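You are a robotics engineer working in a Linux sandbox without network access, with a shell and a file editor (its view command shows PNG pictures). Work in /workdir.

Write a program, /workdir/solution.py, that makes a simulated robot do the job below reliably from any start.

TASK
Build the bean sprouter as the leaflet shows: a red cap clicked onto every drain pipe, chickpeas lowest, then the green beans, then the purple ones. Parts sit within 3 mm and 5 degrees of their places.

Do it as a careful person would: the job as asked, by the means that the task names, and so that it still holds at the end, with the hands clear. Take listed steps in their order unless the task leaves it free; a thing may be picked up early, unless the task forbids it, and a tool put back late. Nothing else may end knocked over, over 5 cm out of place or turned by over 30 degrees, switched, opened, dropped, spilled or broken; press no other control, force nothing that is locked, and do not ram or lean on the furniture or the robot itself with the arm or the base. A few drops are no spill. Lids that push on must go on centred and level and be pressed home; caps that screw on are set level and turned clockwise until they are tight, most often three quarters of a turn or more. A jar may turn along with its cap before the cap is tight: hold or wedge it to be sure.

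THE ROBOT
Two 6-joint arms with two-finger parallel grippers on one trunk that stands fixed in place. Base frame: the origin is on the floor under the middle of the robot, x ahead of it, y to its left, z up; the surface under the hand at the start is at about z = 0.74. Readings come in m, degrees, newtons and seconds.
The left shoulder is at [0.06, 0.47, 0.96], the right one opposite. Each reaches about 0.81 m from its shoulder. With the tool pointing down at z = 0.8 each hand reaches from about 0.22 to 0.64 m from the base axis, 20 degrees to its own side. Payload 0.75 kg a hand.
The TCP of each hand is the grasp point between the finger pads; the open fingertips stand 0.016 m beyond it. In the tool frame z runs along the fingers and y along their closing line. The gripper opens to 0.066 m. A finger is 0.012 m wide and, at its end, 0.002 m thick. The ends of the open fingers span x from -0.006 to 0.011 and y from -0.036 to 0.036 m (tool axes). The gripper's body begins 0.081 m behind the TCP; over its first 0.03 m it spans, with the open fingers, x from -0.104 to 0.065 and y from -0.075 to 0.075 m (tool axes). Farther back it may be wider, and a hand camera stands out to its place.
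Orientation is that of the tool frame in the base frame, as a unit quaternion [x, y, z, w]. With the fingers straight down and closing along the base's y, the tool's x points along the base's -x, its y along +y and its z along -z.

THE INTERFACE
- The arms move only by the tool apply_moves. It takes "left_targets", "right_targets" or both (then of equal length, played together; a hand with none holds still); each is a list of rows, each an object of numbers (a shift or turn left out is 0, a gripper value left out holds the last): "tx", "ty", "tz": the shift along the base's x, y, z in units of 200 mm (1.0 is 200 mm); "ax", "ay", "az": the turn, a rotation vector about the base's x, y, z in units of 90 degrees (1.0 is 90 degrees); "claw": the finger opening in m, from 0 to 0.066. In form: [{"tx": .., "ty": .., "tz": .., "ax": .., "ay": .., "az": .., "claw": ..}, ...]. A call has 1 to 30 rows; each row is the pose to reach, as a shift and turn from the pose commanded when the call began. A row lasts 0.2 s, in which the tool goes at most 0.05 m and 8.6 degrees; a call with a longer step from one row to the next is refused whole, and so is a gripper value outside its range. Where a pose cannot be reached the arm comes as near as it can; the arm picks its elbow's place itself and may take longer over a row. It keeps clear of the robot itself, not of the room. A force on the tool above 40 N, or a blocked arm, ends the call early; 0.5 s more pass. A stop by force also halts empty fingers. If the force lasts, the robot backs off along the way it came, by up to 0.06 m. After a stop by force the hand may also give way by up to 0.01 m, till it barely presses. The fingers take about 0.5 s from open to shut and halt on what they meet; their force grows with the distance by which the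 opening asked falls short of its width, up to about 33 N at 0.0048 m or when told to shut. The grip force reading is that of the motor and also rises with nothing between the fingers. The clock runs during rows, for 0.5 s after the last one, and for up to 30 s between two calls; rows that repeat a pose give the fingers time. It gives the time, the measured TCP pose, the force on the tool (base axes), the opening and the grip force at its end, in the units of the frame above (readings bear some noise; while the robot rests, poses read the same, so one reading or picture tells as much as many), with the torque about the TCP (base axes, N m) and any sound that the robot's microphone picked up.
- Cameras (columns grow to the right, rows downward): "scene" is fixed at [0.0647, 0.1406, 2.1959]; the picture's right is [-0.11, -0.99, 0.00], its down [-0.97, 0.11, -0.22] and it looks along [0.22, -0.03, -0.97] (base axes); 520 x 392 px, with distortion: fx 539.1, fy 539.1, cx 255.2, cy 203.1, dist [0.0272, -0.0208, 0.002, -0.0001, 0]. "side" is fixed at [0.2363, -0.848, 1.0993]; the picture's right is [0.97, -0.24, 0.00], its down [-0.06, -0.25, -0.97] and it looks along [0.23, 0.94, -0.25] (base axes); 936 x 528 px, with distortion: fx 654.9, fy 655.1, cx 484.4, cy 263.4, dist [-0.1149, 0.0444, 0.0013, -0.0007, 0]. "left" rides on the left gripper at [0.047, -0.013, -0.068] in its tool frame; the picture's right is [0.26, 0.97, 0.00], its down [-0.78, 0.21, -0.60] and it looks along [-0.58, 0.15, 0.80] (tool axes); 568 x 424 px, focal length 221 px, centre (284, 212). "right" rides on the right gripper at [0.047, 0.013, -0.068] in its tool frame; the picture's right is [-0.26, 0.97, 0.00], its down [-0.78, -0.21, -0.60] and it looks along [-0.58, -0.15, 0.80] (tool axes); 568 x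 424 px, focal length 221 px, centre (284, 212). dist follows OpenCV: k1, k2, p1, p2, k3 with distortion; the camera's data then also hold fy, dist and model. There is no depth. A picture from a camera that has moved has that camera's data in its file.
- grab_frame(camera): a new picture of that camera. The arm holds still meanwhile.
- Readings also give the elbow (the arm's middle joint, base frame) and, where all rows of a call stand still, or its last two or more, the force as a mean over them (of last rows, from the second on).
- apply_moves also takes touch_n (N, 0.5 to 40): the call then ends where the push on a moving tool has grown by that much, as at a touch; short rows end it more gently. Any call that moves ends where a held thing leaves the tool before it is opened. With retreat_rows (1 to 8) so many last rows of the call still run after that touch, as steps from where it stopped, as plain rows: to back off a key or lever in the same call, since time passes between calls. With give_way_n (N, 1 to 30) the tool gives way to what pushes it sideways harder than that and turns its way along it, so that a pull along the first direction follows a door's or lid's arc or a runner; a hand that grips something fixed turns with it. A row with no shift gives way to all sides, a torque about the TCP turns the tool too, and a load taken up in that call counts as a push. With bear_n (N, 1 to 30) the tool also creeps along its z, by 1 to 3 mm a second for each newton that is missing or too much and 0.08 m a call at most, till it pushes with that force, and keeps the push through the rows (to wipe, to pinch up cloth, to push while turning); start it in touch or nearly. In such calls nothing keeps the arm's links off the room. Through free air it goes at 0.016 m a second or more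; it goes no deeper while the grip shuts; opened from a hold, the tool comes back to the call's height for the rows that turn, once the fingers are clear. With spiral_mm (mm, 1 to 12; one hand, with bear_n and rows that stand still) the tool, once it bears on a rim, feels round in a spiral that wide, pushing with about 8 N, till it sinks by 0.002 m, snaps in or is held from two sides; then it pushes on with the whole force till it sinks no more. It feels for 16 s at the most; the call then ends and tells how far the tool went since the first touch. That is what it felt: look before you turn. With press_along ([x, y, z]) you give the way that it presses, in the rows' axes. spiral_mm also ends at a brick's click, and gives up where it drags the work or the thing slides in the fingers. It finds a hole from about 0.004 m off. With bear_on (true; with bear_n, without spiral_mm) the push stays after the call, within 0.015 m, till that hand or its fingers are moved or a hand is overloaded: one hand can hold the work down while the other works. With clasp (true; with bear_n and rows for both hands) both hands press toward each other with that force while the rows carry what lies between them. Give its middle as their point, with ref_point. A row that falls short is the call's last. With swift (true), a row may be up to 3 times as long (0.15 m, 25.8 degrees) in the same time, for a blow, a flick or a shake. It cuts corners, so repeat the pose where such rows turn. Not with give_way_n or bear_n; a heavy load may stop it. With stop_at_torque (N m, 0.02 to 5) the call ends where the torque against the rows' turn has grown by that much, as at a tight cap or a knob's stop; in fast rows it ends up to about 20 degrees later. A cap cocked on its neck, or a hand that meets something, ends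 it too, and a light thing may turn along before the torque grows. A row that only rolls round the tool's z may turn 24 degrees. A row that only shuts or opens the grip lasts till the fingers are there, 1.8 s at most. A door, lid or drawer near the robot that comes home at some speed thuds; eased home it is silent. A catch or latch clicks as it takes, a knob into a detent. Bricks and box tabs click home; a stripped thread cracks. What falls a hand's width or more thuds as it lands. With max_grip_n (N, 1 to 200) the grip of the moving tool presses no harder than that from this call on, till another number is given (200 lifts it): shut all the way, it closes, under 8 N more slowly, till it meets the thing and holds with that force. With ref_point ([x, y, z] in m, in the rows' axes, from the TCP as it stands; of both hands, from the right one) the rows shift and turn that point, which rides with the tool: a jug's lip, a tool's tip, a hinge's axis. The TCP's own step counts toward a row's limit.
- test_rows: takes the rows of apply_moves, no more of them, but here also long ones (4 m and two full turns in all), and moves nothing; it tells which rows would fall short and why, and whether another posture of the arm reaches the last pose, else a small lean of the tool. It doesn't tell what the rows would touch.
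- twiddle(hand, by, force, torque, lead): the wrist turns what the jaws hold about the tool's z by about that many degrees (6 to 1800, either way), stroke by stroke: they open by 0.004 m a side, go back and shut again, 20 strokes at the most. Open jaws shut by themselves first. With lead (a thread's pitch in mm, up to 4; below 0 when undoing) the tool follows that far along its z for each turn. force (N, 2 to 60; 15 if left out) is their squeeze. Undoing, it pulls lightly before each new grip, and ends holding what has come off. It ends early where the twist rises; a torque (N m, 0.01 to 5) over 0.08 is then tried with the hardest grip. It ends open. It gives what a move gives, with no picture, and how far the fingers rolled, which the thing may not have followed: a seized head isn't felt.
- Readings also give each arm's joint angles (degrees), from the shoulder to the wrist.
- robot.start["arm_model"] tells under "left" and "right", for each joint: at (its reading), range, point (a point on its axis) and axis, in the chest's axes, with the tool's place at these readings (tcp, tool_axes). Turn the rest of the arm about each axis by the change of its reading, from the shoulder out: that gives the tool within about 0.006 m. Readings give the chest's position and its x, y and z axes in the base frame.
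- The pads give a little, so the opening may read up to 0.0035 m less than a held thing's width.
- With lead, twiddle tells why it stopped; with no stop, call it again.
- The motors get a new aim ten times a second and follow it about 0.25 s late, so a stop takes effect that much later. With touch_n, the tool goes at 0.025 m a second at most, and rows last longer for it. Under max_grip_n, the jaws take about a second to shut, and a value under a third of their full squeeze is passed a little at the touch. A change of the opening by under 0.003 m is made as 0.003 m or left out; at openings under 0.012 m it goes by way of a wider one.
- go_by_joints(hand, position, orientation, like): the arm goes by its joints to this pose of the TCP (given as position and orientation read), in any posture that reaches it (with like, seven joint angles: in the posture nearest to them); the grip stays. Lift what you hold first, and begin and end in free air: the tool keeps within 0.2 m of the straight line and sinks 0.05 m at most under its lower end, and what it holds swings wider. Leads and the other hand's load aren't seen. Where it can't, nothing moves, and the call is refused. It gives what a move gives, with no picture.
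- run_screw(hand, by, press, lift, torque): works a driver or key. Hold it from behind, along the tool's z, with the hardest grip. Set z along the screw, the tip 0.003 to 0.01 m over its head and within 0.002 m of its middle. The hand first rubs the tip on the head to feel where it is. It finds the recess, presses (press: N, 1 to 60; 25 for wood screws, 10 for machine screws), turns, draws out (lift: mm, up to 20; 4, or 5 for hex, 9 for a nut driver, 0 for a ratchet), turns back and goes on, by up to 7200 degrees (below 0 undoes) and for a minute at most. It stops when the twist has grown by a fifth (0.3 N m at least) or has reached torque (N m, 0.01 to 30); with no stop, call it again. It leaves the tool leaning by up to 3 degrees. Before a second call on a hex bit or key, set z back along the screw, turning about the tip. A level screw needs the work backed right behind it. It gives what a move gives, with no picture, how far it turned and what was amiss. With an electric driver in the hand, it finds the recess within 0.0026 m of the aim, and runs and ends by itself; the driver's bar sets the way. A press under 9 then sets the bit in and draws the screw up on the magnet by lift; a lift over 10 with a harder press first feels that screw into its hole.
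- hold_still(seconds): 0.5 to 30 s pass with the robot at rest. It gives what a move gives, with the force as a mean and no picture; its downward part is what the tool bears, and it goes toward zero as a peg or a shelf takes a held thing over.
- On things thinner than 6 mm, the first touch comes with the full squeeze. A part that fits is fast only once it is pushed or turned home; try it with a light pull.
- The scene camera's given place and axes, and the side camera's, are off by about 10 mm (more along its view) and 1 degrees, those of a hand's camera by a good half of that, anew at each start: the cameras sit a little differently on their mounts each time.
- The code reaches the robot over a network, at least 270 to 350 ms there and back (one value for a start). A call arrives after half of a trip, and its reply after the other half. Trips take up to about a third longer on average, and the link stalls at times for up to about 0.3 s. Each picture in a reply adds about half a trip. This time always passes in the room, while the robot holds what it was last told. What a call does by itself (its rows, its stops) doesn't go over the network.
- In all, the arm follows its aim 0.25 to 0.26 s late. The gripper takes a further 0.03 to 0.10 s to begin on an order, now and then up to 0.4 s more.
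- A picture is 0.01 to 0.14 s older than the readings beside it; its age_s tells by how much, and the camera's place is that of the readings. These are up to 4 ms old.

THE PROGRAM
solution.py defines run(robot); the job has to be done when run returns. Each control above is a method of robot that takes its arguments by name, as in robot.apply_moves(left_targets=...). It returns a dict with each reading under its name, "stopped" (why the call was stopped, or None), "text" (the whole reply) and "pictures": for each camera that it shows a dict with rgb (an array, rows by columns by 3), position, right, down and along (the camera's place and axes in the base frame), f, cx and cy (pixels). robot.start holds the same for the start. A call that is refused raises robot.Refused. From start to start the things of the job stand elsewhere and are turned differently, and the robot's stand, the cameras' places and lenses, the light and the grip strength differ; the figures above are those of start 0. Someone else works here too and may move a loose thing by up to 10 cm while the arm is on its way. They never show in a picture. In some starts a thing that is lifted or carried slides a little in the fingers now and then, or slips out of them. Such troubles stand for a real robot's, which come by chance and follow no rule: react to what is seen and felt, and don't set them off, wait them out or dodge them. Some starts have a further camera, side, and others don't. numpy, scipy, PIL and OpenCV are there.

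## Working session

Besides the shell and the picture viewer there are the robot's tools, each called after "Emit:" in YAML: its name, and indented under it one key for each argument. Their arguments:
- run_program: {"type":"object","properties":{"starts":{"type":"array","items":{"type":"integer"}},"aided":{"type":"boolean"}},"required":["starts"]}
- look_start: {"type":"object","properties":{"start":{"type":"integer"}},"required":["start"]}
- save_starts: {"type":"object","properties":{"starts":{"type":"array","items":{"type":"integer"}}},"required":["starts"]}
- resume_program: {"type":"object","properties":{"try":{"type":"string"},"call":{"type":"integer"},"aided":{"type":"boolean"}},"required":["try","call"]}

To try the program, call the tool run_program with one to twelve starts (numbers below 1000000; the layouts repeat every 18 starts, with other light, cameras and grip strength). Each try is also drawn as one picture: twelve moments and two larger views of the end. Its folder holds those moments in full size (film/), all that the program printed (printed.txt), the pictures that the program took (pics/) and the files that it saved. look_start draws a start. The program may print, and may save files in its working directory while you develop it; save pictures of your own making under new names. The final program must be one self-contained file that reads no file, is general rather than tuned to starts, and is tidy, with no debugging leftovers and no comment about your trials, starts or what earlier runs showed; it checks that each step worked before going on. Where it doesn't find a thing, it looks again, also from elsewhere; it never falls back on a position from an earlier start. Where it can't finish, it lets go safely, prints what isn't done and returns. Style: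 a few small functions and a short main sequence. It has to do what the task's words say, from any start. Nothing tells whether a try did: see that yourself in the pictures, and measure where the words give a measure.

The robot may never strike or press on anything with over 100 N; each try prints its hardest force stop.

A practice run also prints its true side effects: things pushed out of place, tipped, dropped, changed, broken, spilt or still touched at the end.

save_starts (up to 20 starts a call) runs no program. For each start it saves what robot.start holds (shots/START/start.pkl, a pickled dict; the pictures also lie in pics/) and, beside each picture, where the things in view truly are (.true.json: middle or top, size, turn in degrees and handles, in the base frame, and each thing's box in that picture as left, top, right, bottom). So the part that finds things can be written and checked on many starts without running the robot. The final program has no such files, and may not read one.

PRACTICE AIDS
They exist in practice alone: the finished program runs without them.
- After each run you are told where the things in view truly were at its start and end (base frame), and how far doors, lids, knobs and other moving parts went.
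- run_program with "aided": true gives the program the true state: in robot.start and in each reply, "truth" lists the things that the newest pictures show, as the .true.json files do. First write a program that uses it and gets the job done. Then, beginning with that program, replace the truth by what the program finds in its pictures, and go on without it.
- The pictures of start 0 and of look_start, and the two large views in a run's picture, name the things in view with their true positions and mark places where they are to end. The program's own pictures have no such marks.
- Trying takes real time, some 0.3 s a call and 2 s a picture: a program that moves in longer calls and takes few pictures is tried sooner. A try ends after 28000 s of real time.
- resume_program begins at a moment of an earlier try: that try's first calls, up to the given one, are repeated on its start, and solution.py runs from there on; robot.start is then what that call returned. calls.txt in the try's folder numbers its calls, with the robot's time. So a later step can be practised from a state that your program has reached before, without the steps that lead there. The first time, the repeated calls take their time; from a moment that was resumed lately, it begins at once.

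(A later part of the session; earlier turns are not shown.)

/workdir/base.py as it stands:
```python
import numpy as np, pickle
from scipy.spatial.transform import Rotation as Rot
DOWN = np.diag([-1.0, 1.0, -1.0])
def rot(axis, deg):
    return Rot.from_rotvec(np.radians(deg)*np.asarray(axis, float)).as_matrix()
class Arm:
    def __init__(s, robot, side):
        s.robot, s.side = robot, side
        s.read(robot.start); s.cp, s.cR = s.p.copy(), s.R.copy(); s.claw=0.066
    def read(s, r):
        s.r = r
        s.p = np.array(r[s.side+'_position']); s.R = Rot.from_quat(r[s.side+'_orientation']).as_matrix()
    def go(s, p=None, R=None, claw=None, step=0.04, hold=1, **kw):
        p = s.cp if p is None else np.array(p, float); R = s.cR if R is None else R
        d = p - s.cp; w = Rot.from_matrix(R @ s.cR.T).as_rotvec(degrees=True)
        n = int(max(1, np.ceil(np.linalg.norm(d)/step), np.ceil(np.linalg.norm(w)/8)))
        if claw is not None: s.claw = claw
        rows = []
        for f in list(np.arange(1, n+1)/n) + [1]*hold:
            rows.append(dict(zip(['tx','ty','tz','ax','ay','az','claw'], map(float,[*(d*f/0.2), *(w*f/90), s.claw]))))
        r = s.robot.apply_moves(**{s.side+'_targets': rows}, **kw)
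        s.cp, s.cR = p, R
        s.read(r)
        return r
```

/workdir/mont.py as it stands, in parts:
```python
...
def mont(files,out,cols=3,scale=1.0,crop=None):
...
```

View /workdir/v/m.png

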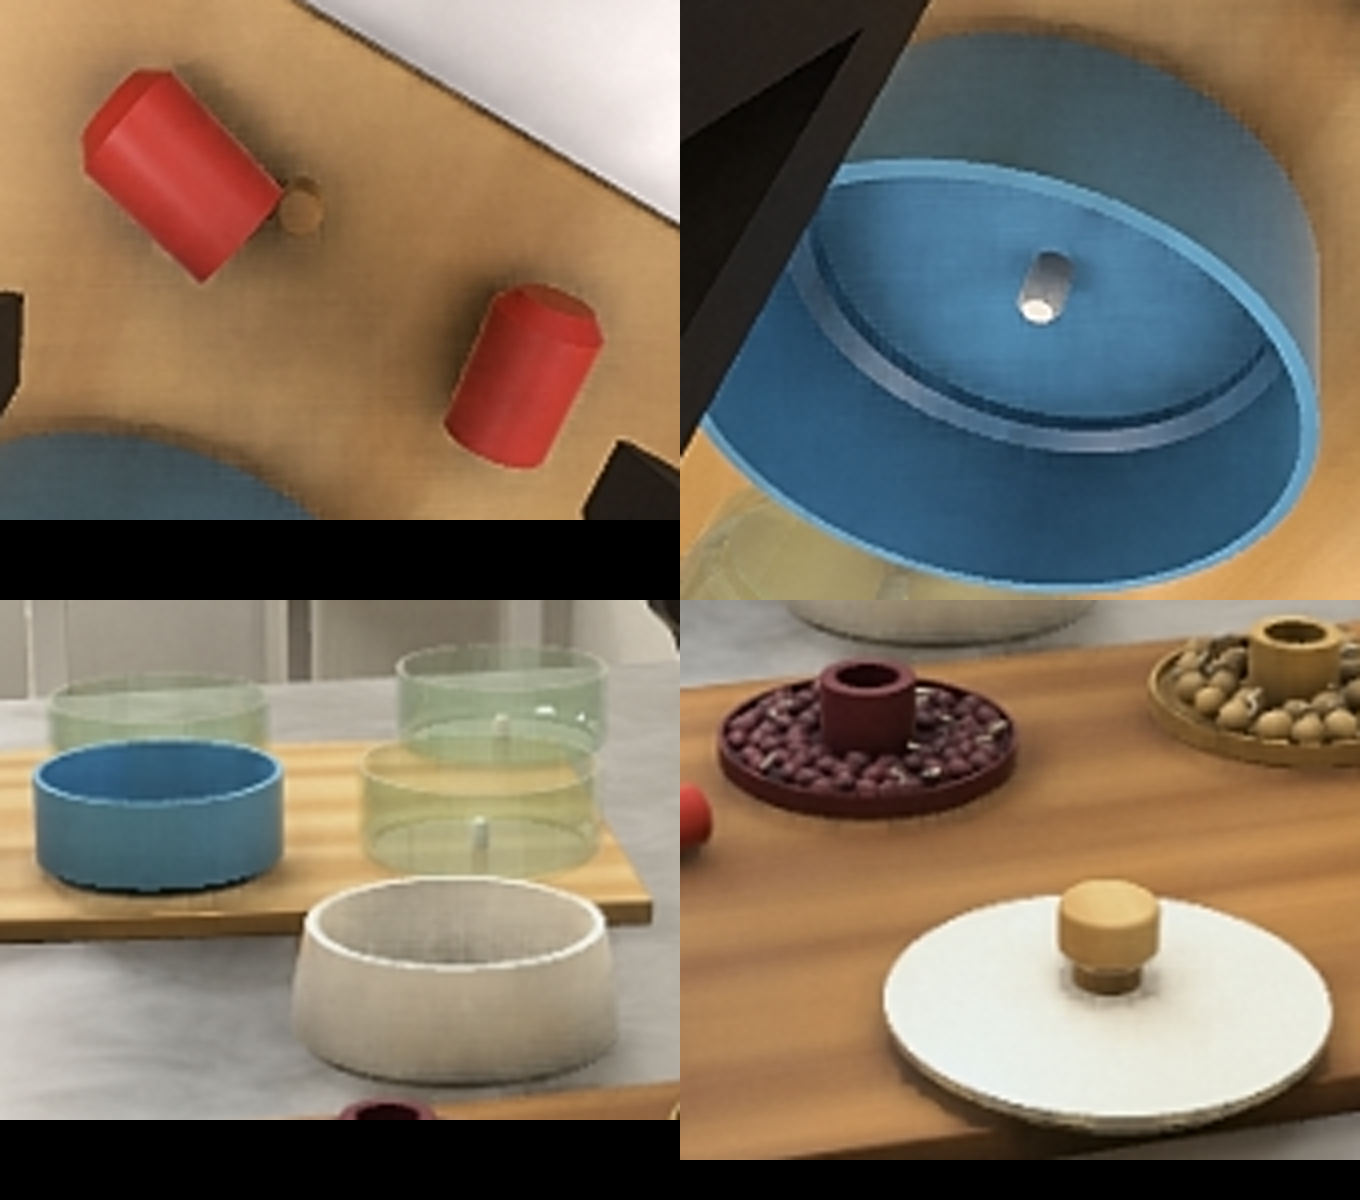

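```bash
cd /workdir && cat >> base.py <<'EOF'
def pose(yaw=0, tilt=0):
    """yaw about z; tilt>0: fingers point forward (camera side goes down)"""
    return rot([0,0,1],yaw) @ rot([0,1,0],-tilt) @ DOWN
LOG=[]
def snap(robot, arm, cam=None, tag=''):
    r = robot.grab_frame(camera=cam or arm.side)
    LOG.append(dict(tag=tag, side=arm.side, cam=cam or arm.side, pic=r['pictures'][cam or arm.side], truth=r.get('truth'), read={k:v for k,v in arm.r.items() if k not in('pictures','truth','text')}, cp=arm.cp.copy(), cR=arm.cR.copy()))
    return r
def dump(robot):
    pickle.dump(dict(log=LOG, start=robot.start), open('log.pkl','wb'))
EOF
cat > exp2.py <<'EOF'
def run(robot):
    L, R = Arm(robot,'left'), Arm(robot,'right')
    T=robot.start['truth']
    T=T['things'] if isinstance(T,dict) else T
    def find(n): return np.array([t for t in T if t['name']==n][0]['centre'])
    R.go([0.3,-0.35,1.0],DOWN)
    for A,c,sg in ((L,find('water tank'),1),(R,find('adzuki bean sieve'),-1)):
        y0=-sg*35
        for dx,dy,z,yaw,tilt in [(0,0,0.95,0,0),(0,0,0.87,0,0),(0,0,0.83,0,0),(0,0,0.87,y0,0),(0,0,0.87,y0-60,0),(0,0,0.87,y0-120,0),(0,0,0.87,y0,0),(0,0,0.87,y0+60,0),(0,0,0.87,y0+120,0),(0,0,0.87,y0,0),
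              (0,0,0.87,y0,-30),(-0.04,0.03*sg,0.87,y0,25),(-0.02,0.0,0.87,y0+70,-30),(0,0,0.87,y0+70,30),(0,0,0.87,y0,0),(-0.1,0,0.87,y0,0),(-0.08,0.12*sg,0.9,y0,0),(0.08,0.05*sg,0.9,y0,0),(0.03,-0.1*sg,0.9,y0,0),(0.03,-0.1*sg,0.98,y0,0),(0,0,0.87,0,0)]:
            A.go([c[0]+dx,c[1]+dy,z],pose(yaw,tilt))
            print(A.side,np.round((A.p-A.cp)*1000,1),np.round(Rot.from_matrix(A.R@A.cR.T).as_rotvec(degrees=True),1),A.r[A.side+'_joint angles'],A.r[A.side+'_force'],A.r['stopped'])
            snap(robot,A)
        A.go([0.3,sg*0.35,1.0],DOWN)
    dump(robot)
EOF
cat base.py exp2.py > solution.py
```

```text
(no output)
```

Emit:
run_program:
  starts: [0,6]
  aided: true

```text
start 0: the program ran to its end; ended at 122 s after 87 calls; force stops 0; side effects: none; picture: runs/003_start0/film.png
truly, at the start (base frame, m): sprouter base middle [0.481, 0.062, 0.762], turned -106.0 degrees; sprouter tier middle [0.608, 0.437, 0.774], turned -146.0 degrees; chickpea sieve middle [0.557, -0.108, 0.766], turned -90.0 degrees; sprouter tier middle [0.543, 0.249, 0.774], turned -99.0 degrees; mung bean sieve middle [0.599, -0.272, 0.766], turned -14.0 degrees; sprouter tier middle [0.422, 0.414, 0.774], turned -99.0 degrees; adzuki bean sieve middle [0.412, -0.108, 0.766], turned -90.0 degrees; water tank middle [0.399, 0.271, 0.774], turned -99.0 degrees; sprouter lid middle [0.431, -0.287, 0.77], turned -4.0 degrees; siphon cap middle [0.311, 0.32, 0.761], turned -179.0 degrees; siphon cap middle [0.299, 0.262, 0.761], turned -117.0 degrees; siphon cap middle [0.337, -0.159, 0.761], turned -139.0 degrees; siphon cap middle [0.258, -0.159, 0.749], turned 179.0 degrees; dark bamboo board middle [0.457, -0.18, 0.75], turned -90.0 degrees; light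 bamboo board middle [0.455, 0.335, 0.75], turned -99.0 degrees
truly, at the end (base frame, m): sprouter base middle [0.481, 0.062, 0.762], turned -106.0 degrees; sprouter tier middle [0.608, 0.437, 0.774], turned -146.0 degrees; chickpea sieve middle [0.557, -0.108, 0.766], turned -90.0 degrees; sprouter tier middle [0.543, 0.249, 0.774], turned -99.0 degrees; mung bean sieve middle [0.599, -0.272, 0.766], turned -14.0 degrees; sprouter tier middle [0.422, 0.414, 0.774], turned -99.0 degrees; adzuki bean sieve middle [0.412, -0.108, 0.766], turned -90.0 degrees; water tank middle [0.399, 0.271, 0.774], turned -99.0 degrees; sprouter lid middle [0.431, -0.287, 0.77], turned -4.0 degrees; siphon cap middle [0.311, 0.32, 0.761], turned -179.0 degrees; siphon cap middle [0.299, 0.262, 0.761], turned -117.0 degrees; siphon cap middle [0.337, -0.159, 0.761], turned -139.0 degrees; siphon cap middle [0.258, -0.159, 0.749], turned 179.0 degrees; dark bamboo board middle [0.457, -0.18, 0.75], turned -90.0 degrees; light bamboo board middle [0.455, 0.335, 0.75], turned -99.0 degrees; red lead middle [0.606, -0.46, 0.743]
[-4.5  2.4  3.6] [-0.6  0.5 -0. ] [38.8, 26.4, 0.0, 82.8, 0.9, 70.8, 3.5] [-3.6, 3.1, -0.4] None
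left [ -2.3   0.7 -18.3] [ 0.7  2.2 -0.2] [38.8, 25.7, 0.0, 72.6, 0.9, 83.9, 3.5] [-0.8, 0.0, -2.5] None
left [-2.6  3.3 -8.6] [ 0.2  1.3 -0.3] [30.0, 17.0, 0.0, 107.1, 0.5, 57.1, 29.2] [3.8, -3.5, -1.2] None
right [ 1.3 -3.5  1.7] [0.5 0.  0.2] [45.3, 30.7, 0.0, 66.2, 0.3, 82.8, 45.1] [-4.7, -4.3, -1.0] None
right [2.5 0.  7.5] [ 0.8 -0.3  0.1] [45.5, 34.6, 0.0, 74.0, 0.3, 70.5, 45.2] [0.9, 0.8, 1.9] None
right [ 1.3 -1.1  7.5] [ 0.8 -0.5  0.1] [45.5, 37.3, 0.0, 77.4, 0.3, 64.5, 45.2] [1.5, 0.5, 1.2] None
right [ -5.3  -5.4 -17.3] [-1.2  2.2 -0.3] [45.5, 36.8, 0.0, 75.2, 0.8, 70.4, 10.5] [-0.7, 0.8, -3.4] None
right [ -2.4  -4.8 -13. ] [-1.2  0.7  0.2] [45.8, 36.3, 0.0, 75.2, -0.3, 69.9, 70.7] [3.5, 3.7, -0.4] None
right [-3.9 -4.6 -8.8] [-2.2  0.5  0.4] [46.2, 36.2, 0.0, 74.5, -1.3, 71.2, 131.3] [-1.4, -2.3, -1.9] None
right [ -3.7  -3.8 -10.8] [-0.5  1.6 -0.4] [45.4, 36.1, 0.0, 75.1, 0.9, 70.3, 10.5] [-0.2, -0.3, -1.0] None
right [-4.1 -3.9 -4.1] [-0.6  2.6 -0.1] [45.3, 36.1, 0.0, 73.8, 1.4, 72.4, -50.1] [-2.9, -3.2, -0.8] None
right [-1.5 -4.   3.3] [-1.4  2.  -0.3] [45.5, 36.1, 0.0, 72.3, 0.4, 74.1, -109.4] [-1.8, -2.8, 0.0] None
right [-2.3 -3.6 -9. ] [-0.2  1.6 -0.2] [45.3, 36.1, 0.0, 74.8, 1.1, 70.5, 10.2] [2.6, 3.1, -0.4] None
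right [-3.2 -2.6  1. ] [ 0.2  0.6 -0.3] [43.9, 68.6, 0.0, 15.8, 6.2, 125.4, 11.2] [-3.4, -3.2, -0.5] None
right [-4.  -6.4 -9. ] [-0.7  1.5  0.4] [48.9, 15.5, 0.0, 113.5, -10.6, 28.7, 21.8] [2.9, 1.3, -1.9] None
right [-1.6 -3.2  2.3] [ 0.5  1.9 -0.8] [55.5, 47.0, 0.0, 57.3, -20.4, 96.6, -47.8] [-4.3, -6.4, 0.2] None
right [-4.1 -2.8 -9.7] [-0.7  3.   0.8] [34.6, 31.6, 0.0, 88.7, 35.5, 57.5, -89.4] [4.3, 3.3, -1.3] None
right [-2.9 -4.5  3.1] [1.1 0.2 0.1] [45.3, 33.7, 0.0, 76.6, 0.9, 69.1, 9.9] [-3.6, -4.3, 0.0] None
right [-3.  -1.8 -8. ] [-0.3  1.   0.2] [55.1, 24.6, 0.0, 94.6, 0.7, 61.7, 19.6] [3.5, 4.3, 0.3] None
right [-1.6 -0.  -3.4] [0.3 0.8 0.2] [41.4, 8.9, 0.0, 111.3, 0.9, 60.3, 5.9] [3.8, 3.7, -1.1] None
right [-5.7 -6.3  7. ] [ 0.9  0.3 -0.1] [35.3, 37.3, 0.0, 63.5, 1.0, 79.0, 0.0] [-5.2, -3.8, -1.2] None
right [  2.2 -12.8   2.2] [1.1 0.1 0.3] [49.2, 63.8, 0.0, 14.0, 0.8, 101.5, 14.1] [-1.4, -2.7, -0.1] None
right [ -0.6 -15.5 -73. ] [0.4 0.5 0.2] [49.2, 63.4, 0.0, 13.9, 0.8, 102.8, 14.2] [-1.8, -2.7, 0.5] None
right [ -3.  -15.4 -82.1] [-0.8  0.7  0.3] [44.8, 40.9, 0.0, 81.3, -0.1, 58.8, 44.4] [4.2, 4.4, -1.7] None

start 6: the program ran to its end; ended at 133 s after 87 calls; force stops 0; side effects: none; picture: runs/003_start6/film.png
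truly, at the start (base frame, m): sprouter base middle [0.524, -0.034, 0.762], turned 17.0 degrees; sprouter tier middle [0.637, 0.335, 0.772], turned -118.0 degrees; chickpea sieve middle [0.552, -0.223, 0.766], turned -19.0 degrees; sprouter tier middle [0.557, 0.138, 0.774], turned -90.0 degrees; mung bean sieve middle [0.588, -0.362, 0.766], turned 147.0 degrees; sprouter tier middle [0.412, 0.282, 0.774], turned -90.0 degrees; adzuki bean sieve middle [0.428, -0.2, 0.766], turned -90.0 degrees; water tank middle [0.412, 0.138, 0.774], turned -90.0 degrees; sprouter lid middle [0.434, -0.39, 0.77], turned 98.0 degrees; siphon cap middle [0.302, 0.344, 0.761], turned 143.0 degrees; siphon cap middle [0.31, 0.184, 0.761], turned -19.0 degrees; siphon cap middle [0.355, -0.196, 0.761], turned -41.0 degrees; siphon cap middle [0.322, -0.41, 0.761], turned -20.0 degrees; light bamboo board middle [0.457, 0.21, 0.75], turned -90.0 degrees; dark bamboo board middle [0.473, -0.272, 0.75], turned -90.0 degrees
truly, at the end (base frame, m): sprouter base middle [0.524, -0.034, 0.762], turned 17.0 degrees; sprouter tier middle [0.637, 0.335, 0.772], turned -118.0 degrees; chickpea sieve middle [0.552, -0.223, 0.766], turned -19.0 degrees; sprouter tier middle [0.557, 0.138, 0.774], turned -90.0 degrees; mung bean sieve middle [0.588, -0.362, 0.766], turned 147.0 degrees; sprouter tier middle [0.412, 0.282, 0.774], turned -90.0 degrees; adzuki bean sieve middle [0.428, -0.2, 0.766], turned -90.0 degrees; water tank middle [0.412, 0.138, 0.774], turned -90.0 degrees; sprouter lid middle [0.434, -0.39, 0.77], turned 98.0 degrees; siphon cap middle [0.302, 0.344, 0.761], turned 143.0 degrees; siphon cap middle [0.31, 0.184, 0.761], turned -19.0 degrees; siphon cap middle [0.355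, -0.196, 0.761], turned -41.0 degrees; siphon cap middle [0.322, -0.41, 0.761], turned -20.0 degrees; light bamboo board middle [0.457, 0.21, 0.75], turned -90.0 degrees; dark bamboo board middle [0.473, -0.272, 0.75], turned -90.0 degrees; red lead middle [0.606, -0.56, 0.743]
None
left [-1.4  2.   0.6] [-0.7  0.7 -0.2] [48.1, 52.5, 0.0, 36.6, 1.0, 90.9, 13.0] [-5.6, 7.3, -0.9] None
left [ -0.9   2.1 -27.6] [-0.7  0.6 -0.2] [48.1, 58.3, 0.0, 15.1, 1.0, 106.5, 13.3] [-2.5, 2.1, 0.0] None
left [ -6.7   2.6 -39.1] [ 0.7  1.1 -0.5] [43.5, 34.3, 0.0, 84.3, 0.3, 62.7, 43.0] [3.8, -4.7, -1.4] None
right [-1.4 -1.8  2.1] [ 0.5  0.1 -0.1] [36.0, 20.6, 0.0, 82.5, 0.5, 76.7, 35.9] [-3.5, -3.3, -1.0] None
right [ 0.4 -0.5  7. ] [ 0.7 -0.3 -0.2] [36.0, 25.5, 0.0, 89.8, 0.4, 64.0, 36.0] [0.9, 1.3, 1.9] None
right [-0.3 -1.2  6.6] [ 0.7 -0.5 -0.2] [36.0, 29.0, 0.0, 92.5, 0.4, 57.8, 36.0] [1.9, 0.4, 2.3] None
right [ -6.8  -3.6 -14.6] [-0.7  2.1 -0.1] [36.1, 27.8, 0.0, 90.6, 0.8, 63.8, 0.7] [-1.4, -0.6, -2.4] None
right [ -4.9  -4.6 -12.3] [-1.3  1.5  0.3] [36.2, 27.6, 0.0, 90.5, -0.1, 63.9, 61.1] [2.1, 1.9, -1.5] None
right [-4.8 -4.  -9.9] [-2.   0.9  0.2] [36.7, 27.5, 0.0, 90.2, -1.1, 64.4, 121.9] [-1.7, -1.4, -2.3] None
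right [-5.  -2.3 -9.2] [-0.2  1.9  0. ] [36.0, 27.3, 0.0, 90.2, 1.1, 64.1, 0.5] [-0.4, 0.1, -0.9] None
right [-3.8 -2.6 -2.9] [-0.4  2.4 -0.5] [35.9, 27.3, 0.0, 89.0, 1.1, 65.9, -59.2] [-3.2, -2.2, -1.0] None
right [-2.3 -3.2  0.4] [-1.4  2.1 -0.7] [36.1, 27.3, 0.0, 88.3, 0.0, 66.9, -118.3] [-3.8, -2.8, -0.2] None
right [-3.  -1.4 -7.4] [0.1 1.6 0.2] [35.9, 27.3, 0.0, 89.9, 1.1, 64.1, 0.2] [3.5, 2.9, 0.3] None
right [-2.4 -1.8  2. ] [ 0.6  0.7 -0.3] [35.7, 48.0, 0.0, 55.9, 1.3, 106.4, 0.7] [-6.2, -4.2, -0.2] None
right [-2.9 -0.6 -5. ] [-0.3  1.5  0.6] [36.1, 8.1, 0.0, 123.9, 1.0, 24.5, -0.2] [3.3, 2.4, -0.5] None
right [-1.9 -2.7  2.9] [ 0.2  1.4 -1. ] [48.2, 34.0, 0.0, 81.4, -23.6, 83.8, -49.7] [-4.0, -4.8, -0.4] None
right [-0.3  0.3 -1.1] [-0.4  1.6  0.7] [23.7, 25.8, 0.0, 96.9, 35.3, 59.6, -100.5] [1.6, 1.2, -0.2] None
right [-2.6 -3.5  2.2] [0.7 0.7 0. ] [35.7, 25.6, 0.0, 90.6, 1.1, 63.9, 0.2] [-4.8, -2.8, -0.7] None
right [-0.4 -2.4 -5.7] [-0.3  1.6 -0.1] [44.5, 15.1, 0.0, 109.4, 1.1, 56.8, 8.9] [3.9, 4.2, -0.6] None
right [-0.8  0.7 -0.9] [0.6 1.1 0. ] [27.1, 2.4, 0.0, 119.4, 1.1, 59.0, -8.5] [3.0, 2.3, -2.0] None
right [-3.9  0.2  1.6] [0.8 0.9 0.1] [25.9, 31.8, 0.0, 74.2, 1.2, 74.4, -9.5] [-6.7, -2.6, -0.6] None
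right [-1.1 -3.   0.6] [0.7 0.7 0. ] [42.4, 41.7, 0.0, 56.7, 1.0, 81.7, 7.2] [-6.1, -5.1, -1.0] None
right [-0.8 -2.6 -0.7] [0.6 0.7 0. ] [42.4, 41.6, 0.0, 41.9, 1.0, 96.7, 7.5] [-7.4, -5.8, -2.9] None
right [ -3.5  -0.4 -10.5] [-0.7  1.5  0.5] [36.3, 27.9, 0.0, 89.6, 0.4, 64.2, 35.6] [5.0, 4.0, -0.5] None
```

```bash
cd /workdir && ls runs/003_start0 && cat > truecam.py <<'EOF'
import pickle,sys,numpy as np
from scipy.spatial.transform import Rotation as Rot
from scipy.optimize import least_squares
A=np.linspace(0,2*np.pi,72,endpoint=False)
def ring(r,z): return np.c_[r*np.cos(A),r*np.sin(A),np.full(len(A),z)]
PROF={'sprouter tier':[(.056,.044),(.056,.006),(.05,0)],'water tank':[(.056,.044),(.056,.006),(.05,0)],'sprouter base':[(.062,0),(.056,.045)],
 'sieve':[(.0475,0),(.0475,.007),(.014,.028)],'sprouter lid':[(.057,.006),(.057,.009),(.012,.036)]}
def pts(t):
    n=t['name']; n='sieve' if 'sieve' in n else n
    if n=='siphon cap':
        if t['tilt']>2 and t['tilt']<178: return None
        return np.vstack([ring(.009,-.012),ring(.009,.009),ring(.006,.012)])*[1,1,1 if t['tilt']<90 else -1]+t['centre']
    if n not in PROF or t['tilt']>1: return None
    return np.vstack([ring(*p) for p in PROF[n]])+[t['centre'][0],t['centre'][1],t['foot_top_z'][0]]
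def camR(p): return np.c_[p['right'],p['down'],p['along']]
def fit(pic,things):
    R0,p0=camR(pic),np.array(pic['position'])
    obs=[(pts(t),np.array(t['box'],float)) for t in things if pts(t) is not None]
    dark=pic['rgb'].max(2)<60
    def res(x):
        R=Rot.from_rotvec(x[3:]).as_matrix()@R0; p=p0+x[:3]; out=[]
        for P,b in obs:
            c=(P-p)@R; 
            if c[:,2].min()<0.02: out+= [0]*4; continue
            uv=c[:,:2]/c[:,2:]*pic['f']+[pic['cx'],pic['cy']]
            for k,(ax,fn) in enumerate([(0,np.argmin),(1,np.argmin),(0,np.argmax),(1,np.argmax)]):
                q=uv[fn(uv[:,ax])]
                ok=1<b[k]<(568,424)[ax]-2 and 0<q[0]<567 and 0<q[1]<423 and not dark[int(q[1]),int(q[0])]
                out.append((q[ax]-b[k]-(0.0 if k<2 else 0.0)) if ok else 0)
        return np.r_[out,x[:3]/0.03,x[3:]/0.2]
    x=np.zeros(6)
    for fs in (15,5,1.0): x=least_squares(res,x,loss='cauchy',f_scale=fs,x_scale=[.01]*3+[.05]*3).x
    r=res(x)[:-6]; r=r[r!=0]
    return x,r
if __name__=='__main__':
    D=pickle.load(open(sys.argv[1]+'/log.pkl','rb'))
    for e in D['log']:
        T=e['truth']; T=T['things'] if isinstance(T,dict) else T
        x,r=fit(e['pic'],T); s=e['side']
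        Rt=Rot.from_quat(e['read'][s+'_orientation']).as_matrix(); tcp=np.array(e['read'][s+'_position'])
        dR=Rot.from_rotvec(x[3:]).as_matrix(); dt=x[:3]+dR@(tcp-e['pic']['position'])-(tcp-e['pic']['position'])
        print(s[0],np.round(e['read'][s+'_joint angles']).astype(int),'cam',np.round(x[:3]*1000).astype(int),'tcp',np.round(dt*1000).astype(int),'rot',np.round(np.degrees(x[3:]),1),'tool',np.round(Rt.T@np.degrees(x[3:]),1),(abs(r)<1.5).sum(),len(r))
EOF
python3 -c "
import pickle
D=pickle.load(open('runs/003_start0/log.pkl','rb')); print(D['log'][0]['truth'][:2])"; python3 truecam.py runs/003_start0
```

```text
calls.txt
film
film.png
log.pkl
pics
printed.txt
solution.py
[{'name': 'sprouter base', 'centre': [0.481, 0.062, 0.762], 'size': [0.124, 0.124, 0.045], 'yaw': -106.0, 'tilt': 0, 'foot_top_z': [0.74, 0.785]}, {'name': 'sprouter tier', 'centre': [0.608, 0.437, 0.774], 'size': [0.112, 0.112, 0.044], 'yaw': -146.0, 'tilt': 0, 'foot_top_z': [0.752, 0.796]}]Traceback (most recent call last):
  File "/workdir/truecam.py", line 39, in <module>
    x,r=fit(e['pic'],T); s=e['side']
        ~~~^^^^^^^^^^^^
  File "/workdir/truecam.py", line 18, in fit
    obs=[(pts(t),np.array(t['box'],float)) for t in things if pts(t) is not None]
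                          ~^^^^^^^
KeyError: 'box'
```

```bash
cd /workdir && cat > truecam.py <<'EOF'
import pickle,sys,numpy as np,cv2
from scipy.spatial.transform import Rotation as Rot
from scipy.optimize import least_squares
from scipy.ndimage import map_coordinates
A=np.linspace(0,2*np.pi,60,endpoint=False)
def ring(c,r,z): 
    return np.c_[c[0]+r*np.cos(A),c[1]+r*np.sin(A),np.full(len(A),z)],np.c_[-np.sin(A),np.cos(A),0*A]
def curves(T):
    out=[]
    for t in T:
        n=t['name']; c=t['centre']; z0,z1=t['foot_top_z']
        if t['tilt']>1: continue
        if n=='water tank': out+=[ring(c,.056,z1),ring(c,.053,z1)]
        if n=='sprouter tier': out+=[ring(c,.056,z1)]
        if n=='sprouter base': out+=[ring(c,.056,z1),ring(c,.053,z1)]
        if n=='sprouter lid': out+=[ring(c,.057,z0+.009)]
        if 'sieve' in n: out+=[ring(c,.0475,z0+.007)]
        if 'board' in n:
            a=np.radians(t['yaw']); u=np.array([np.cos(a),np.sin(a),0]); v=np.array([-np.sin(a),np.cos(a),0]); C=np.array([c[0],c[1],.752])
            s=np.linspace(-1,1,40)[:,None]
            for sg in(1,-1):
                out.append((C+sg*.145*u+s*.1675*v,np.tile(v,(40,1)))); out.append((C+sg*.1675*v+s*.145*u,np.tile(u,(40,1))))
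    return np.vstack([o[0] for o in out]),np.vstack([o[1] for o in out])
def camR(p): return np.c_[p['right'],p['down'],p['along']]
def proj(pic,R,p,P):
    c=(P-p)@R; z=np.maximum(c[...,2:],1e-3)
    return c[...,:2]/z*pic['f']+[pic['cx'],pic['cy']]
def tensor(rgb,s):
    im=cv2.GaussianBlur(rgb.astype(np.float32),(0,0),s)
    gx=cv2.Sobel(im,cv2.CV_32F,1,0)/8; gy=cv2.Sobel(im,cv2.CV_32F,0,1)/8
    dark=cv2.dilate(cv2.morphologyEx((rgb.max(2)<70).astype(np.uint8),cv2.MORPH_OPEN,np.ones((5,5))),np.ones((11,11)))
    m=(1-dark).astype(np.float32); m[:2]=m[-2:]=0; m[:,:2]=m[:,-2:]=0
    return [(g.sum(2)*m) for g in (gx*gx,gx*gy,gy*gy)]
def resp(G,uv,n,order=1):
    g=[map_coordinates(a,[uv[...,1],uv[...,0]],order=order) for a in G]
    return np.sqrt(np.maximum(g[0]*n[...,0]**2+2*g[1]*n[...,0]*n[...,1]+g[2]*n[...,1]**2,0))
def normals(pic,R,p,P,D):
    uv=proj(pic,R,p,P); d=proj(pic,R,p,P+1e-4*D)-uv; d/=np.linalg.norm(d,axis=-1,keepdims=True)+1e-12
    return uv,np.stack([-d[...,1],d[...,0]],-1)
def fit(pic,T,draw=None):
    R0,p0=camR(pic),np.array(pic['position']); P,D=curves(T)
    uv=proj(pic,R0,p0,P); k=(((P-p0)@R0)[:,2]>.03)&(abs(uv[:,0]-284)<330)&(abs(uv[:,1]-212)<260); P,D=P[k],D[k]
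    def ap(x): return Rot.from_rotvec(x[3:]).as_matrix()@R0,p0+x[:3]
    G=tensor(pic['rgb'],3); rng=np.random.default_rng(0)
    def score(X,G,cap):
        Rs=Rot.from_rotvec(X[:,3:]).as_matrix()@R0; ps=(p0+X[:,:3])[:,None]
        uv,n=normals(pic,Rs,ps,P[None,::2],D[None,::2]); return np.minimum(resp(G,uv,n,0),cap).sum(1)
    best=[]
    for rep in range(3):
        sig=np.array([.008]*3+[.05]*3); X=rng.normal(size=(2500,6))*sig
        for it in range(7):
            s=score(X,G,4); E=X[np.argsort(-s)[:25]]; 
            X=np.vstack([E,E[rng.integers(0,25,400)]+rng.normal(size=(400,6))*sig*0.35*0.72**it])
        x=E[0]; G1=tensor(pic['rgb'],0.8)
        for w in (6,4,3,2,2):
            R,p=ap(x); uv,n=normals(pic,R,p,P,D); o=np.arange(-w,w+.01,.25)
            r=resp(G1,uv[:,None]+o[None,:,None]*n[:,None],n[:,None]); j=r.argmax(1); ok=(r.max(1)>4)&(j>0)&(j<len(o)-1)
            tgt=uv+o[j][:,None]*n
            def res(x):
                R,p=ap(x); return np.r_[((proj(pic,R,p,P[ok])-tgt[ok])*n[ok]).sum(1),x[:3]/0.05]
            x=least_squares(res,x,loss='cauchy',f_scale=0.7,x_scale=[.01]*3+[.05]*3).x
        rr=res(x)[:-3]; best.append(((abs(rr)<1).sum(),x,rr))
    _,x,rr=max(best,key=lambda b:b[0])
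    if draw is not None:
        im=pic['rgb'][:,:,::-1].copy(); R,p=ap(x)
        for u in proj(pic,R,p,P): cv2.circle(im,tuple(np.clip(u,-9,999).round().astype(int)),1,(0,255,0),-1)
        draw.append(im)
    return x,rr
if __name__=='__main__':
    D=pickle.load(open(sys.argv[1]+'/log.pkl','rb')); ims=[]; out=[]
    for e in D['log']:
        x,r=fit(e['pic'],e['truth'],ims); s=e['side']; out.append((x,(abs(r)<1).sum(),len(r)))
        Rt=Rot.from_quat(e['read'][s+'_orientation']).as_matrix(); tcp=np.array(e['read'][s+'_position'])
        dR=Rot.from_rotvec(x[3:]).as_matrix(); dt=x[:3]+dR@(tcp-e['pic']['position'])-(tcp-e['pic']['position'])
        print(s[0],np.round(e['read'][s+'_joint angles']).astype(int)[[0,1,3,4,5,6]],'cam',np.round(x[:3]*1000).astype(int),'tcp',np.round(dt*1000).astype(int),'rot',np.round(np.degrees(x[3:]),1),(abs(r)<1).sum(),len(r))
    pickle.dump(out,open(sys.argv[1].replace('/','_')+'.cam','wb'))
    from mont import mont
    mont([ims[i] for i in (1,5,10,22,26,33)],'v/m.png',3)
EOF
time python3 truecam.py runs/003_start0
```

```text
Traceback (most recent call last):
  File "/workdir/truecam.py", line 72, in <module>
    x,r=fit(e['pic'],e['truth'],ims); s=e['side']; out.append((x,(abs(r)<1).sum(),len(r)))
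        ~~~^^^^^^^^^^^^^^^^^^^^^^^^^
  File "/workdir/truecam.py", line 41, in fit
    R0,p0=camR(pic),np.array(pic['position']); P,D=curves(T)
                                                   ~~~~~~^^^
  File "/workdir/truecam.py", line 11, in curves
    n=t['name']; c=t['centre']; z0,z1=t['foot_top_z']
                                      ~^^^^^^^^^^^^^^
KeyError: 'foot_top_z'

real	0m1.534s
user	0m0.773s
sys	0m0.189s
```

View /workdir/v/m.png

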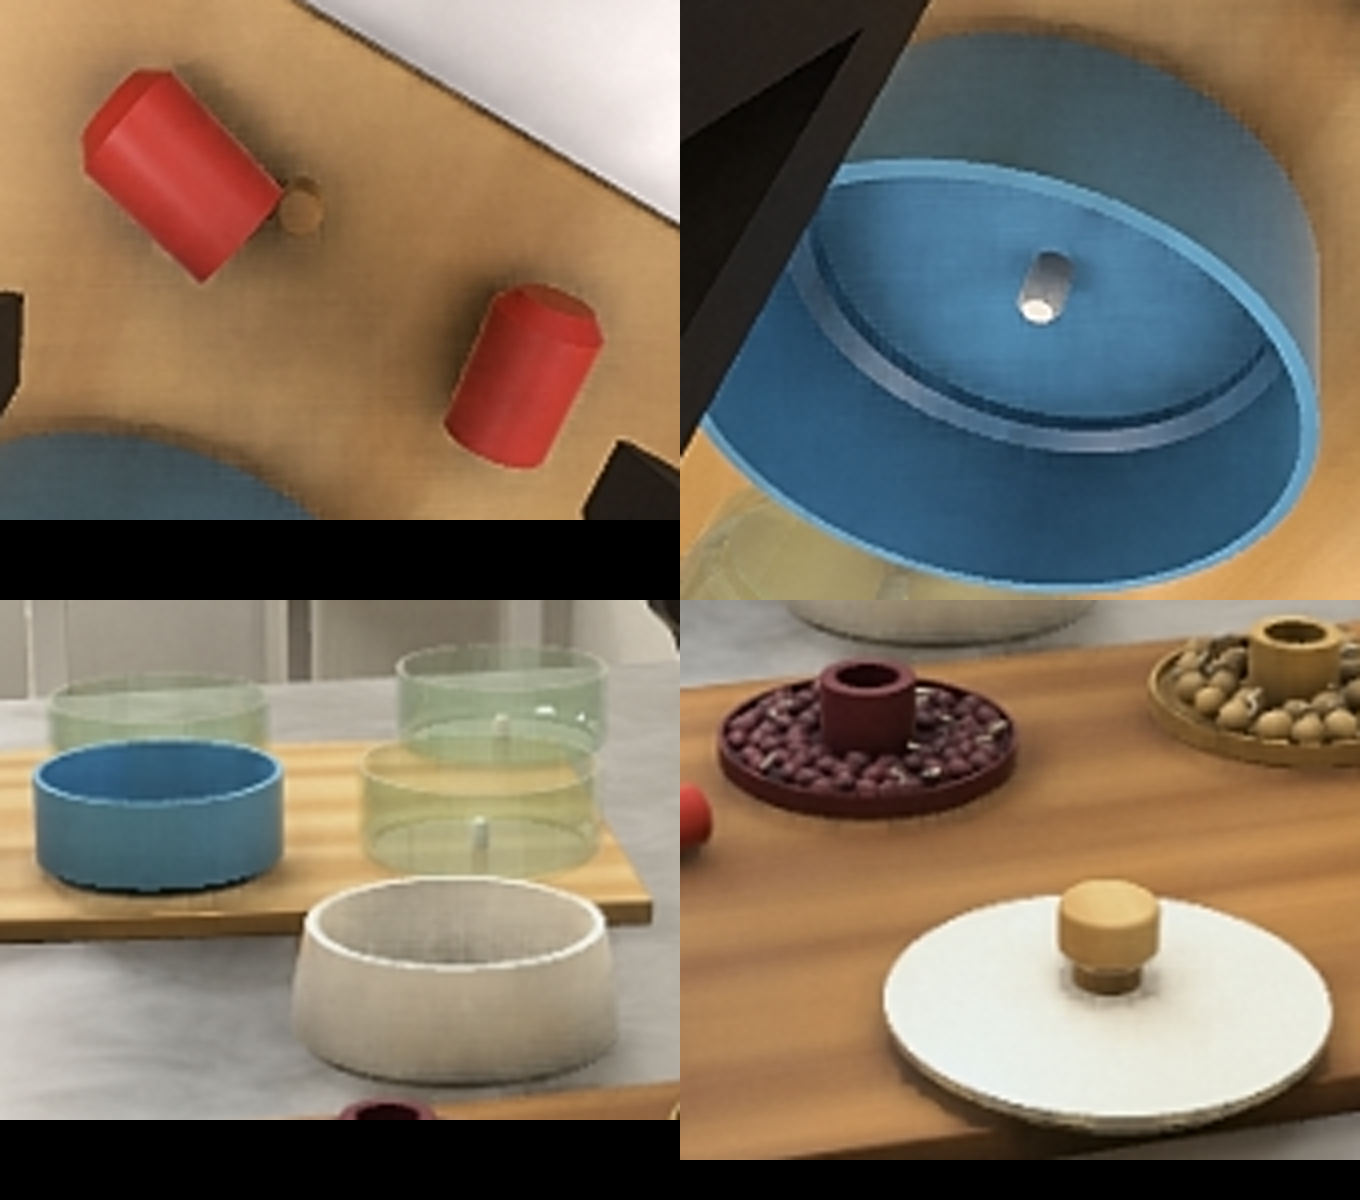

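```bash
cd /workdir && sed -i "s/        n=t\['name'\]; c=t\['centre'\]; z0,z1=t\['foot_top_z'\]/        if 'foot_top_z' not in t: continue\n        n=t['name']; c=t['centre']; z0,z1=t['foot_top_z']/" truecam.py && time python3 truecam.py runs/003_start0
```

```text
l [30  9 99  0 72 30] cam [-1  3 10] tcp [-2  0  8] rot [-3.7  1.   1.2] 342 399
l [ 30  14 107   0  58  30] cam [0 3 9] tcp [-1  0  8] rot [-3.5  0.9  2. ] 283 312
l [ 30  19 110   0  51  30] cam [1 3 8] tcp [0 1 7] rot [-3.2  0.7  2.3] 215 246
l [ 30  17 107   1  58  -5] cam [1 3 7] tcp [1 0 8] rot [-3.8  0.8  2.1] 268 305
l [ 30  17 106   1  59 -65] cam [2 2 4] tcp [ 2 -3  8] rot [-4.4  1.9  2.3] 436 558
l [  30   17  106    0   60 -124] cam [2 1 4] tcp [ 0 -5  8] rot [-4.   2.6  2.1] 216 247
l [ 30  17 107   1  58  -6] cam [1 2 7] tcp [ 1 -1  8] rot [-3.9  0.9  2.1] 275 318
l [ 30  17 107   0  57  55] cam [ 0  2 10] tcp [-2  0  8] rot [-3.   0.9  2.2] 264 283
l [ 31  17 107  -1  58 116] cam [ 1  2 10] tcp [-4 -2  8] rot [-2.7  2.   2.3] 231 238
l [ 30  17 107   1  58  -5] cam [1 3 7] tcp [ 1 -1  8] rot [-3.9  0.9  2.1] 283 324
l [31 34 81 -1 94 -4] cam [4 3 7] tcp [ 2 -3  7] rot [-4.7  1.6  1.8] 336 367
l [ 27  -2 137  11  22 -18] cam [-18   7  36] tcp [-31   4  23] rot [  8.3   7.7 -10.1] 161 282
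l [ 20  23 101  24  76  44] cam [ 5  5 12] tcp [ 4 -1 11] rot [-3.8 -0.   2.4] 247 267
l [ 45  14 116 -39  51 105] cam [-5  3  5] tcp [-8  5  2] rot [-1.5  1.9  2.7] 243 264
l [ 30  15 107   1  58  -6] cam [1 3 7] tcp [0 0 8] rot [-3.9  0.9  2.1] 285 314
l [ 39   4 125   1  52   3] cam [ 1 -1  7] tcp [ 1 -3  7] rot [-3.3  1.2  2.5] 306 410
l [ 16  -7 130   1  58 -20] cam [-7  9 25] tcp [-27  -2  19] rot [ -2.5  11.  -13.1] 164 281
l [ 19  21  91   1  68 -17] cam [2 9 9] tcp [ 1  3 10] rot [-5.6  0.8  1.4] 173 240
l [39 26 83  1 71  4] cam [1 4 8] tcp [0 0 8] rot [-4.   1.4  1.3] 242 284
l [39 26 73  1 84  4] cam [2 6 9] tcp [0 1 9] rot [-4.3  1.8  0.5] 355 385
l [ 30  17 107   0  57  29] cam [0 3 9] tcp [-1  0  8] rot [-3.4  0.8  2.1] 252 290
r [45 31 66  0 83 45] cam [-5  8  0] tcp [-3 10  1] rot [ 1.3 -1.9 -0.1] 295 361
r [46 35 74  0 70 45] cam [-6  6  1] tcp [-4  9  2] rot [ 1.9 -1.9  0.4] 197 230
r [46 37 77  0 64 45] cam [-7  7  1] tcp [-5  9  2] rot [ 1.9 -1.8  0.5] 143 175
r [46 37 75  1 70 10] cam [-8  6  0] tcp [-5  8  2] rot [ 1.5 -1.9  0.2] 157 207
r [46 36 75  0 70 71] cam [-4  8  1] tcp [-2 10  2] rot [ 1.5 -1.6  0.2] 202 251
r [ 46  36  74  -1  71 131] cam [-3  7  3] tcp [-1  9  2] rot [ 1.6 -1.9  0.4] 177 214
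r [45 36 75  1 70 10] cam [-8  7  0] tcp [-6  9  2] rot [ 1.4 -1.7  0.4] 144 231
r [ 45  36  74   1  72 -50] cam [-7  2  0] tcp [-4  4  2] rot [ 1.5 -2.1  0.2] 408 541
r [  46   36   72    0   74 -109] cam [0 4 3] tcp [1 5 3] rot [ 1.3 -1.3  0.6] 229 257
r [45 36 75  1 70 10] cam [-7  6  0] tcp [-5  8  2] rot [ 1.5 -1.7  0.2] 153 218
r [ 44  69  16   6 125  11] cam [-4 10  9] tcp [ 2 15 10] rot [ 3.7 -4.6 -0.1] 257 300
r [ 49  16 114 -11  29  22] cam [-2  6  8] tcp [-2  9  9] rot [ 1.1 -0.4  1.8] 144 214
r [ 56  47  57 -20  97 -48] cam [-7  5 -1] tcp [-5  8  0] rot [ 1.6 -1.5  0.8] 196 245
r [ 35  32  89  36  58 -89] cam [ 14 -12 -22] tcp [ 19 -10 -18] rot [ 2.2  8.6 -7.3] 182 269
r [45 34 77  1 69 10] cam [-7  7  0] tcp [-5  9  2] rot [ 1.5 -1.7  0.3] 163 230
r [55 25 95  1 62 20] cam [-5  7 -2] tcp [-4 10  0] rot [ 2.  -1.5  0.3] 244 333
r [ 41   9 111   1  60   6] cam [-6  6 -3] tcp [-4  7  0] rot [ 1.3 -2.3  0.3] 244 301
r [35 37 64  1 79  0] cam [-6  6 -1] tcp [-4  7  1] rot [ 1.  -2.3 -0.2] 209 269
r [ 49  64  14   1 102  14] cam [ -9 -20  17] tcp [-5 -9 24] rot [ 9.6 -3.  -0.1] 130 194
r [ 49  63  14   1 103  14] cam [-6  9  0] tcp [-3 11  2] rot [ 1.6 -2.  -0.1] 206 247
r [45 41 81  0 59 44] cam [-17  11  -1] tcp [-14  11   2] rot [ 0.7 -2.8 -0.2] 96 124
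real	1m18.802s
user	1m13.093s
sys	0m2.037s
```

```bash
cd /workdir && python3 truecam.py runs/003_start6 > /dev/null; cat > kinfit.py <<'EOF'
import pickle,sys,numpy as np
from scipy.spatial.transform import Rotation as Rot
from scipy.optimize import least_squares
J=[0,1,3,4,5,6]
def chain(m,q):
    R=np.eye(3); t=np.zeros(3); ax=[]; pt=[]
    for k,j in enumerate(J):
        a=R@np.array(m['axis'][j]); a/=np.linalg.norm(a); p=R@np.array(m['point'][j])+t; ax.append(a); pt.append(p+[0,0,.96])
        S=Rot.from_rotvec(a*np.radians(q[k]-m['at'][j])).as_matrix(); R=S@R; t=S@(t-p)+p
    return R@np.array(m['tcp'])+t+[0,0,.96],R@np.array(m['tool_axes']).T,np.array(ax),np.array(pt)
def grav(m,q):
    p,R,ax,pt=chain(m,q)
    coms=[(1,(pt[1]+pt[2])/2,0.8),(2,(pt[2]+pt[3])/2,0.4),(3,(pt[3]+pt[4])/2,0.3),(5,p-R[:,2]*0.12-R[:,0]*0.015,0.7)]
    return np.array([sum(ax[k]@np.cross(c-pt[k],[0,0,-9.8*ms]) for j,c,ms in coms if j>=k) for k in range(6)])
if __name__=='__main__':
  for run in sys.argv[1:]:
    D=pickle.load(open(run+'/log.pkl','rb')); C=pickle.load(open(run.replace('/','_')+'.cam','rb'))
    for s in ('left','right'):
        m=D['start']['arm_model'][s]; obs=[]
        for e,(x,ni,n) in zip(D['log'],C):
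            if e['side']!=s or ni<0.72*n or np.degrees(np.linalg.norm(x[3:]))>8: continue
            obs.append((np.array(e['read'][s+'_joint angles'])[J],np.array(e['pic']['position']),x,e))
        G=[grav(m,o[0]) for o in obs]
        for mode in (0,1,2):
            def res(v):
                out=[]
                for (q,cp,x,e),g in zip(obs,G):
                    p,R,_,_=chain(m,q); d=v[:6].copy()
                    if mode>=1: d=d+v[12:18]*g
                    p2,R2,_,_=chain(m,q+d); dR=R2@R.T
                    c=p2+dR@(cp-p)+R2@v[6:9]/1000
                    if mode>=2: c=c+v[18:21]/1000
                    w=Rot.from_matrix(dR).as_rotvec(degrees=True)+R2@v[9:12]
                    out+=[*((c-cp-x[:3])*1000),*((w-np.degrees(x[3:]))*3)]
                return np.r_[out,v[:6]/3,v[6:9]/6,v[9:12]/0.6,v[12:18]/2,v[18:21]/10]
            r=least_squares(res,np.zeros(21),loss='soft_l1'); rr=r.fun[:6*len(obs)].reshape(-1,6)
            print(s,mode,len(obs),'off',np.round(r.x[:6],1),'mount',np.round(r.x[6:12],1),'sag',np.round(r.x[12:18],2),np.round(r.x[18:],1),'rms',np.round(np.sqrt((rr**2).mean(0))/[1,1,1,3,3,3],2))
EOF
python3 kinfit.py runs/003_start0 runs/003_start6
```

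```text
left 0 19 off [-1.5 -0.3  0.   4.5  0.1 -1.8] mount [ 0.9  2.6 -4.8 -0.  -0.9  0. ] sag [0. 0. 0. 0. 0. 0.] [0. 0. 0.] rms [0.44 1.27 0.53 0.27 0.18 0.11]
left 1 19 off [-1.5 -0.3  0.1  4.5  0.1 -1.8] mount [ 0.9  2.6 -4.7  0.  -0.9  0. ] sag [-0.   -0.01 -0.04  0.35  0.12 -0.01] [0. 0. 0.] rms [0.44 1.27 0.5  0.27 0.18 0.12]
left 2 19 off [-1.5  0.5 -0.7  4.5  0.4 -1.8] mount [ 0.9  2.6 -5.3  0.  -0.8  0. ] sag [ 0.   -0.05 -0.07 -0.11 -0.08 -0.02] [-3.3  1.6 -0.4] rms [0.45 1.02 0.47 0.27 0.18 0.12]
right 0 15 off [ 0.9 -0.7  1.5 -0.4 -3.1  0.8] mount [ 1.8  2.2 -2.5 -0.  -0.1  0. ] sag [0. 0. 0. 0. 0. 0.] [0. 0. 0.] rms [3.17 1.53 2.86 0.71 0.67 0.26]
right 1 15 off [ 0.9  0.  -0.4 -0.4 -3.1  0.8] mount [ 1.5  2.3 -2.5 -0.  -0.2  0. ] sag [ 0.   -0.11  0.64  1.9   0.43 -0.02] [0. 0. 0.] rms [3.29 1.32 2.65 0.69 0.59 0.25]
right 2 15 off [ 0.2  0.2 -0.5 -0.4 -2.9  0.2] mount [ 1.4  2.4 -4.2 -0.  -0.1  0. ] sag [-0.   -0.11  0.5   1.15  0.01 -0.03] [-5.   3.  -2.6] rms [3.32 1.02 2.69 0.64 0.66 0.23]
left 0 21 off [ 0.1 -0.3  0.5 -0.1 -1.  -5.4] mount [ 2.  -1.1 -0.8 -0.   0.3  0.1] sag [0. 0. 0. 0. 0. 0.] [0. 0. 0.] rms [0.5  0.64 0.65 0.14 0.13 0.08]
left 1 21 off [ 0.1 -0.4  0.1 -0.1 -1.  -5.4] mount [ 1.9 -1.1 -0.8 -0.   0.3  0.1] sag [ 0.    0.02  0.14  0.09 -0.1  -0.01] [0. 0. 0.] rms [0.47 0.61 0.62 0.15 0.13 0.09]
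left 2 21 off [-0.1  0.3 -0.2 -0.1 -1.1 -5.6] mount [ 1.8 -1.1 -1.5 -0.   0.4  0.1] sag [ 0.   -0.03  0.1  -0.19 -0.24 -0.02] [-3.1 -0.4  1.1] rms [0.49 0.4  0.61 0.11 0.13 0.08]
right 0 20 off [-1.5  1.3 -2.   2.   4.5 -3.4] mount [  8.    6.1 -14.1  -1.    0.3  -0.2] sag [0. 0. 0. 0. 0. 0.] [0. 0. 0.] rms [1.22 2.01 1.71 0.29 0.33 0.23]
right 1 20 off [-1.5  2.1 -1.4  1.9  4.3 -3.4] mount [  8.2   6.1 -14.8  -1.    0.4  -0.2] sag [ 0.   -0.12 -0.2  -1.89 -0.06  0.03] [0. 0. 0.] rms [1.09 1.96 1.33 0.36 0.32 0.2 ]
right 2 20 off [-0.3 -0.1  0.5  2.1  3.6 -2.4] mount [ 8.7  6.4 -9.2 -1.   0.1 -0.1] sag [-0.   -0.01 -0.05  0.11  0.44  0.07] [13.7 -3.1  3.5] rms [0.86 1.19 0.86 0.26 0.19 0.21]
```

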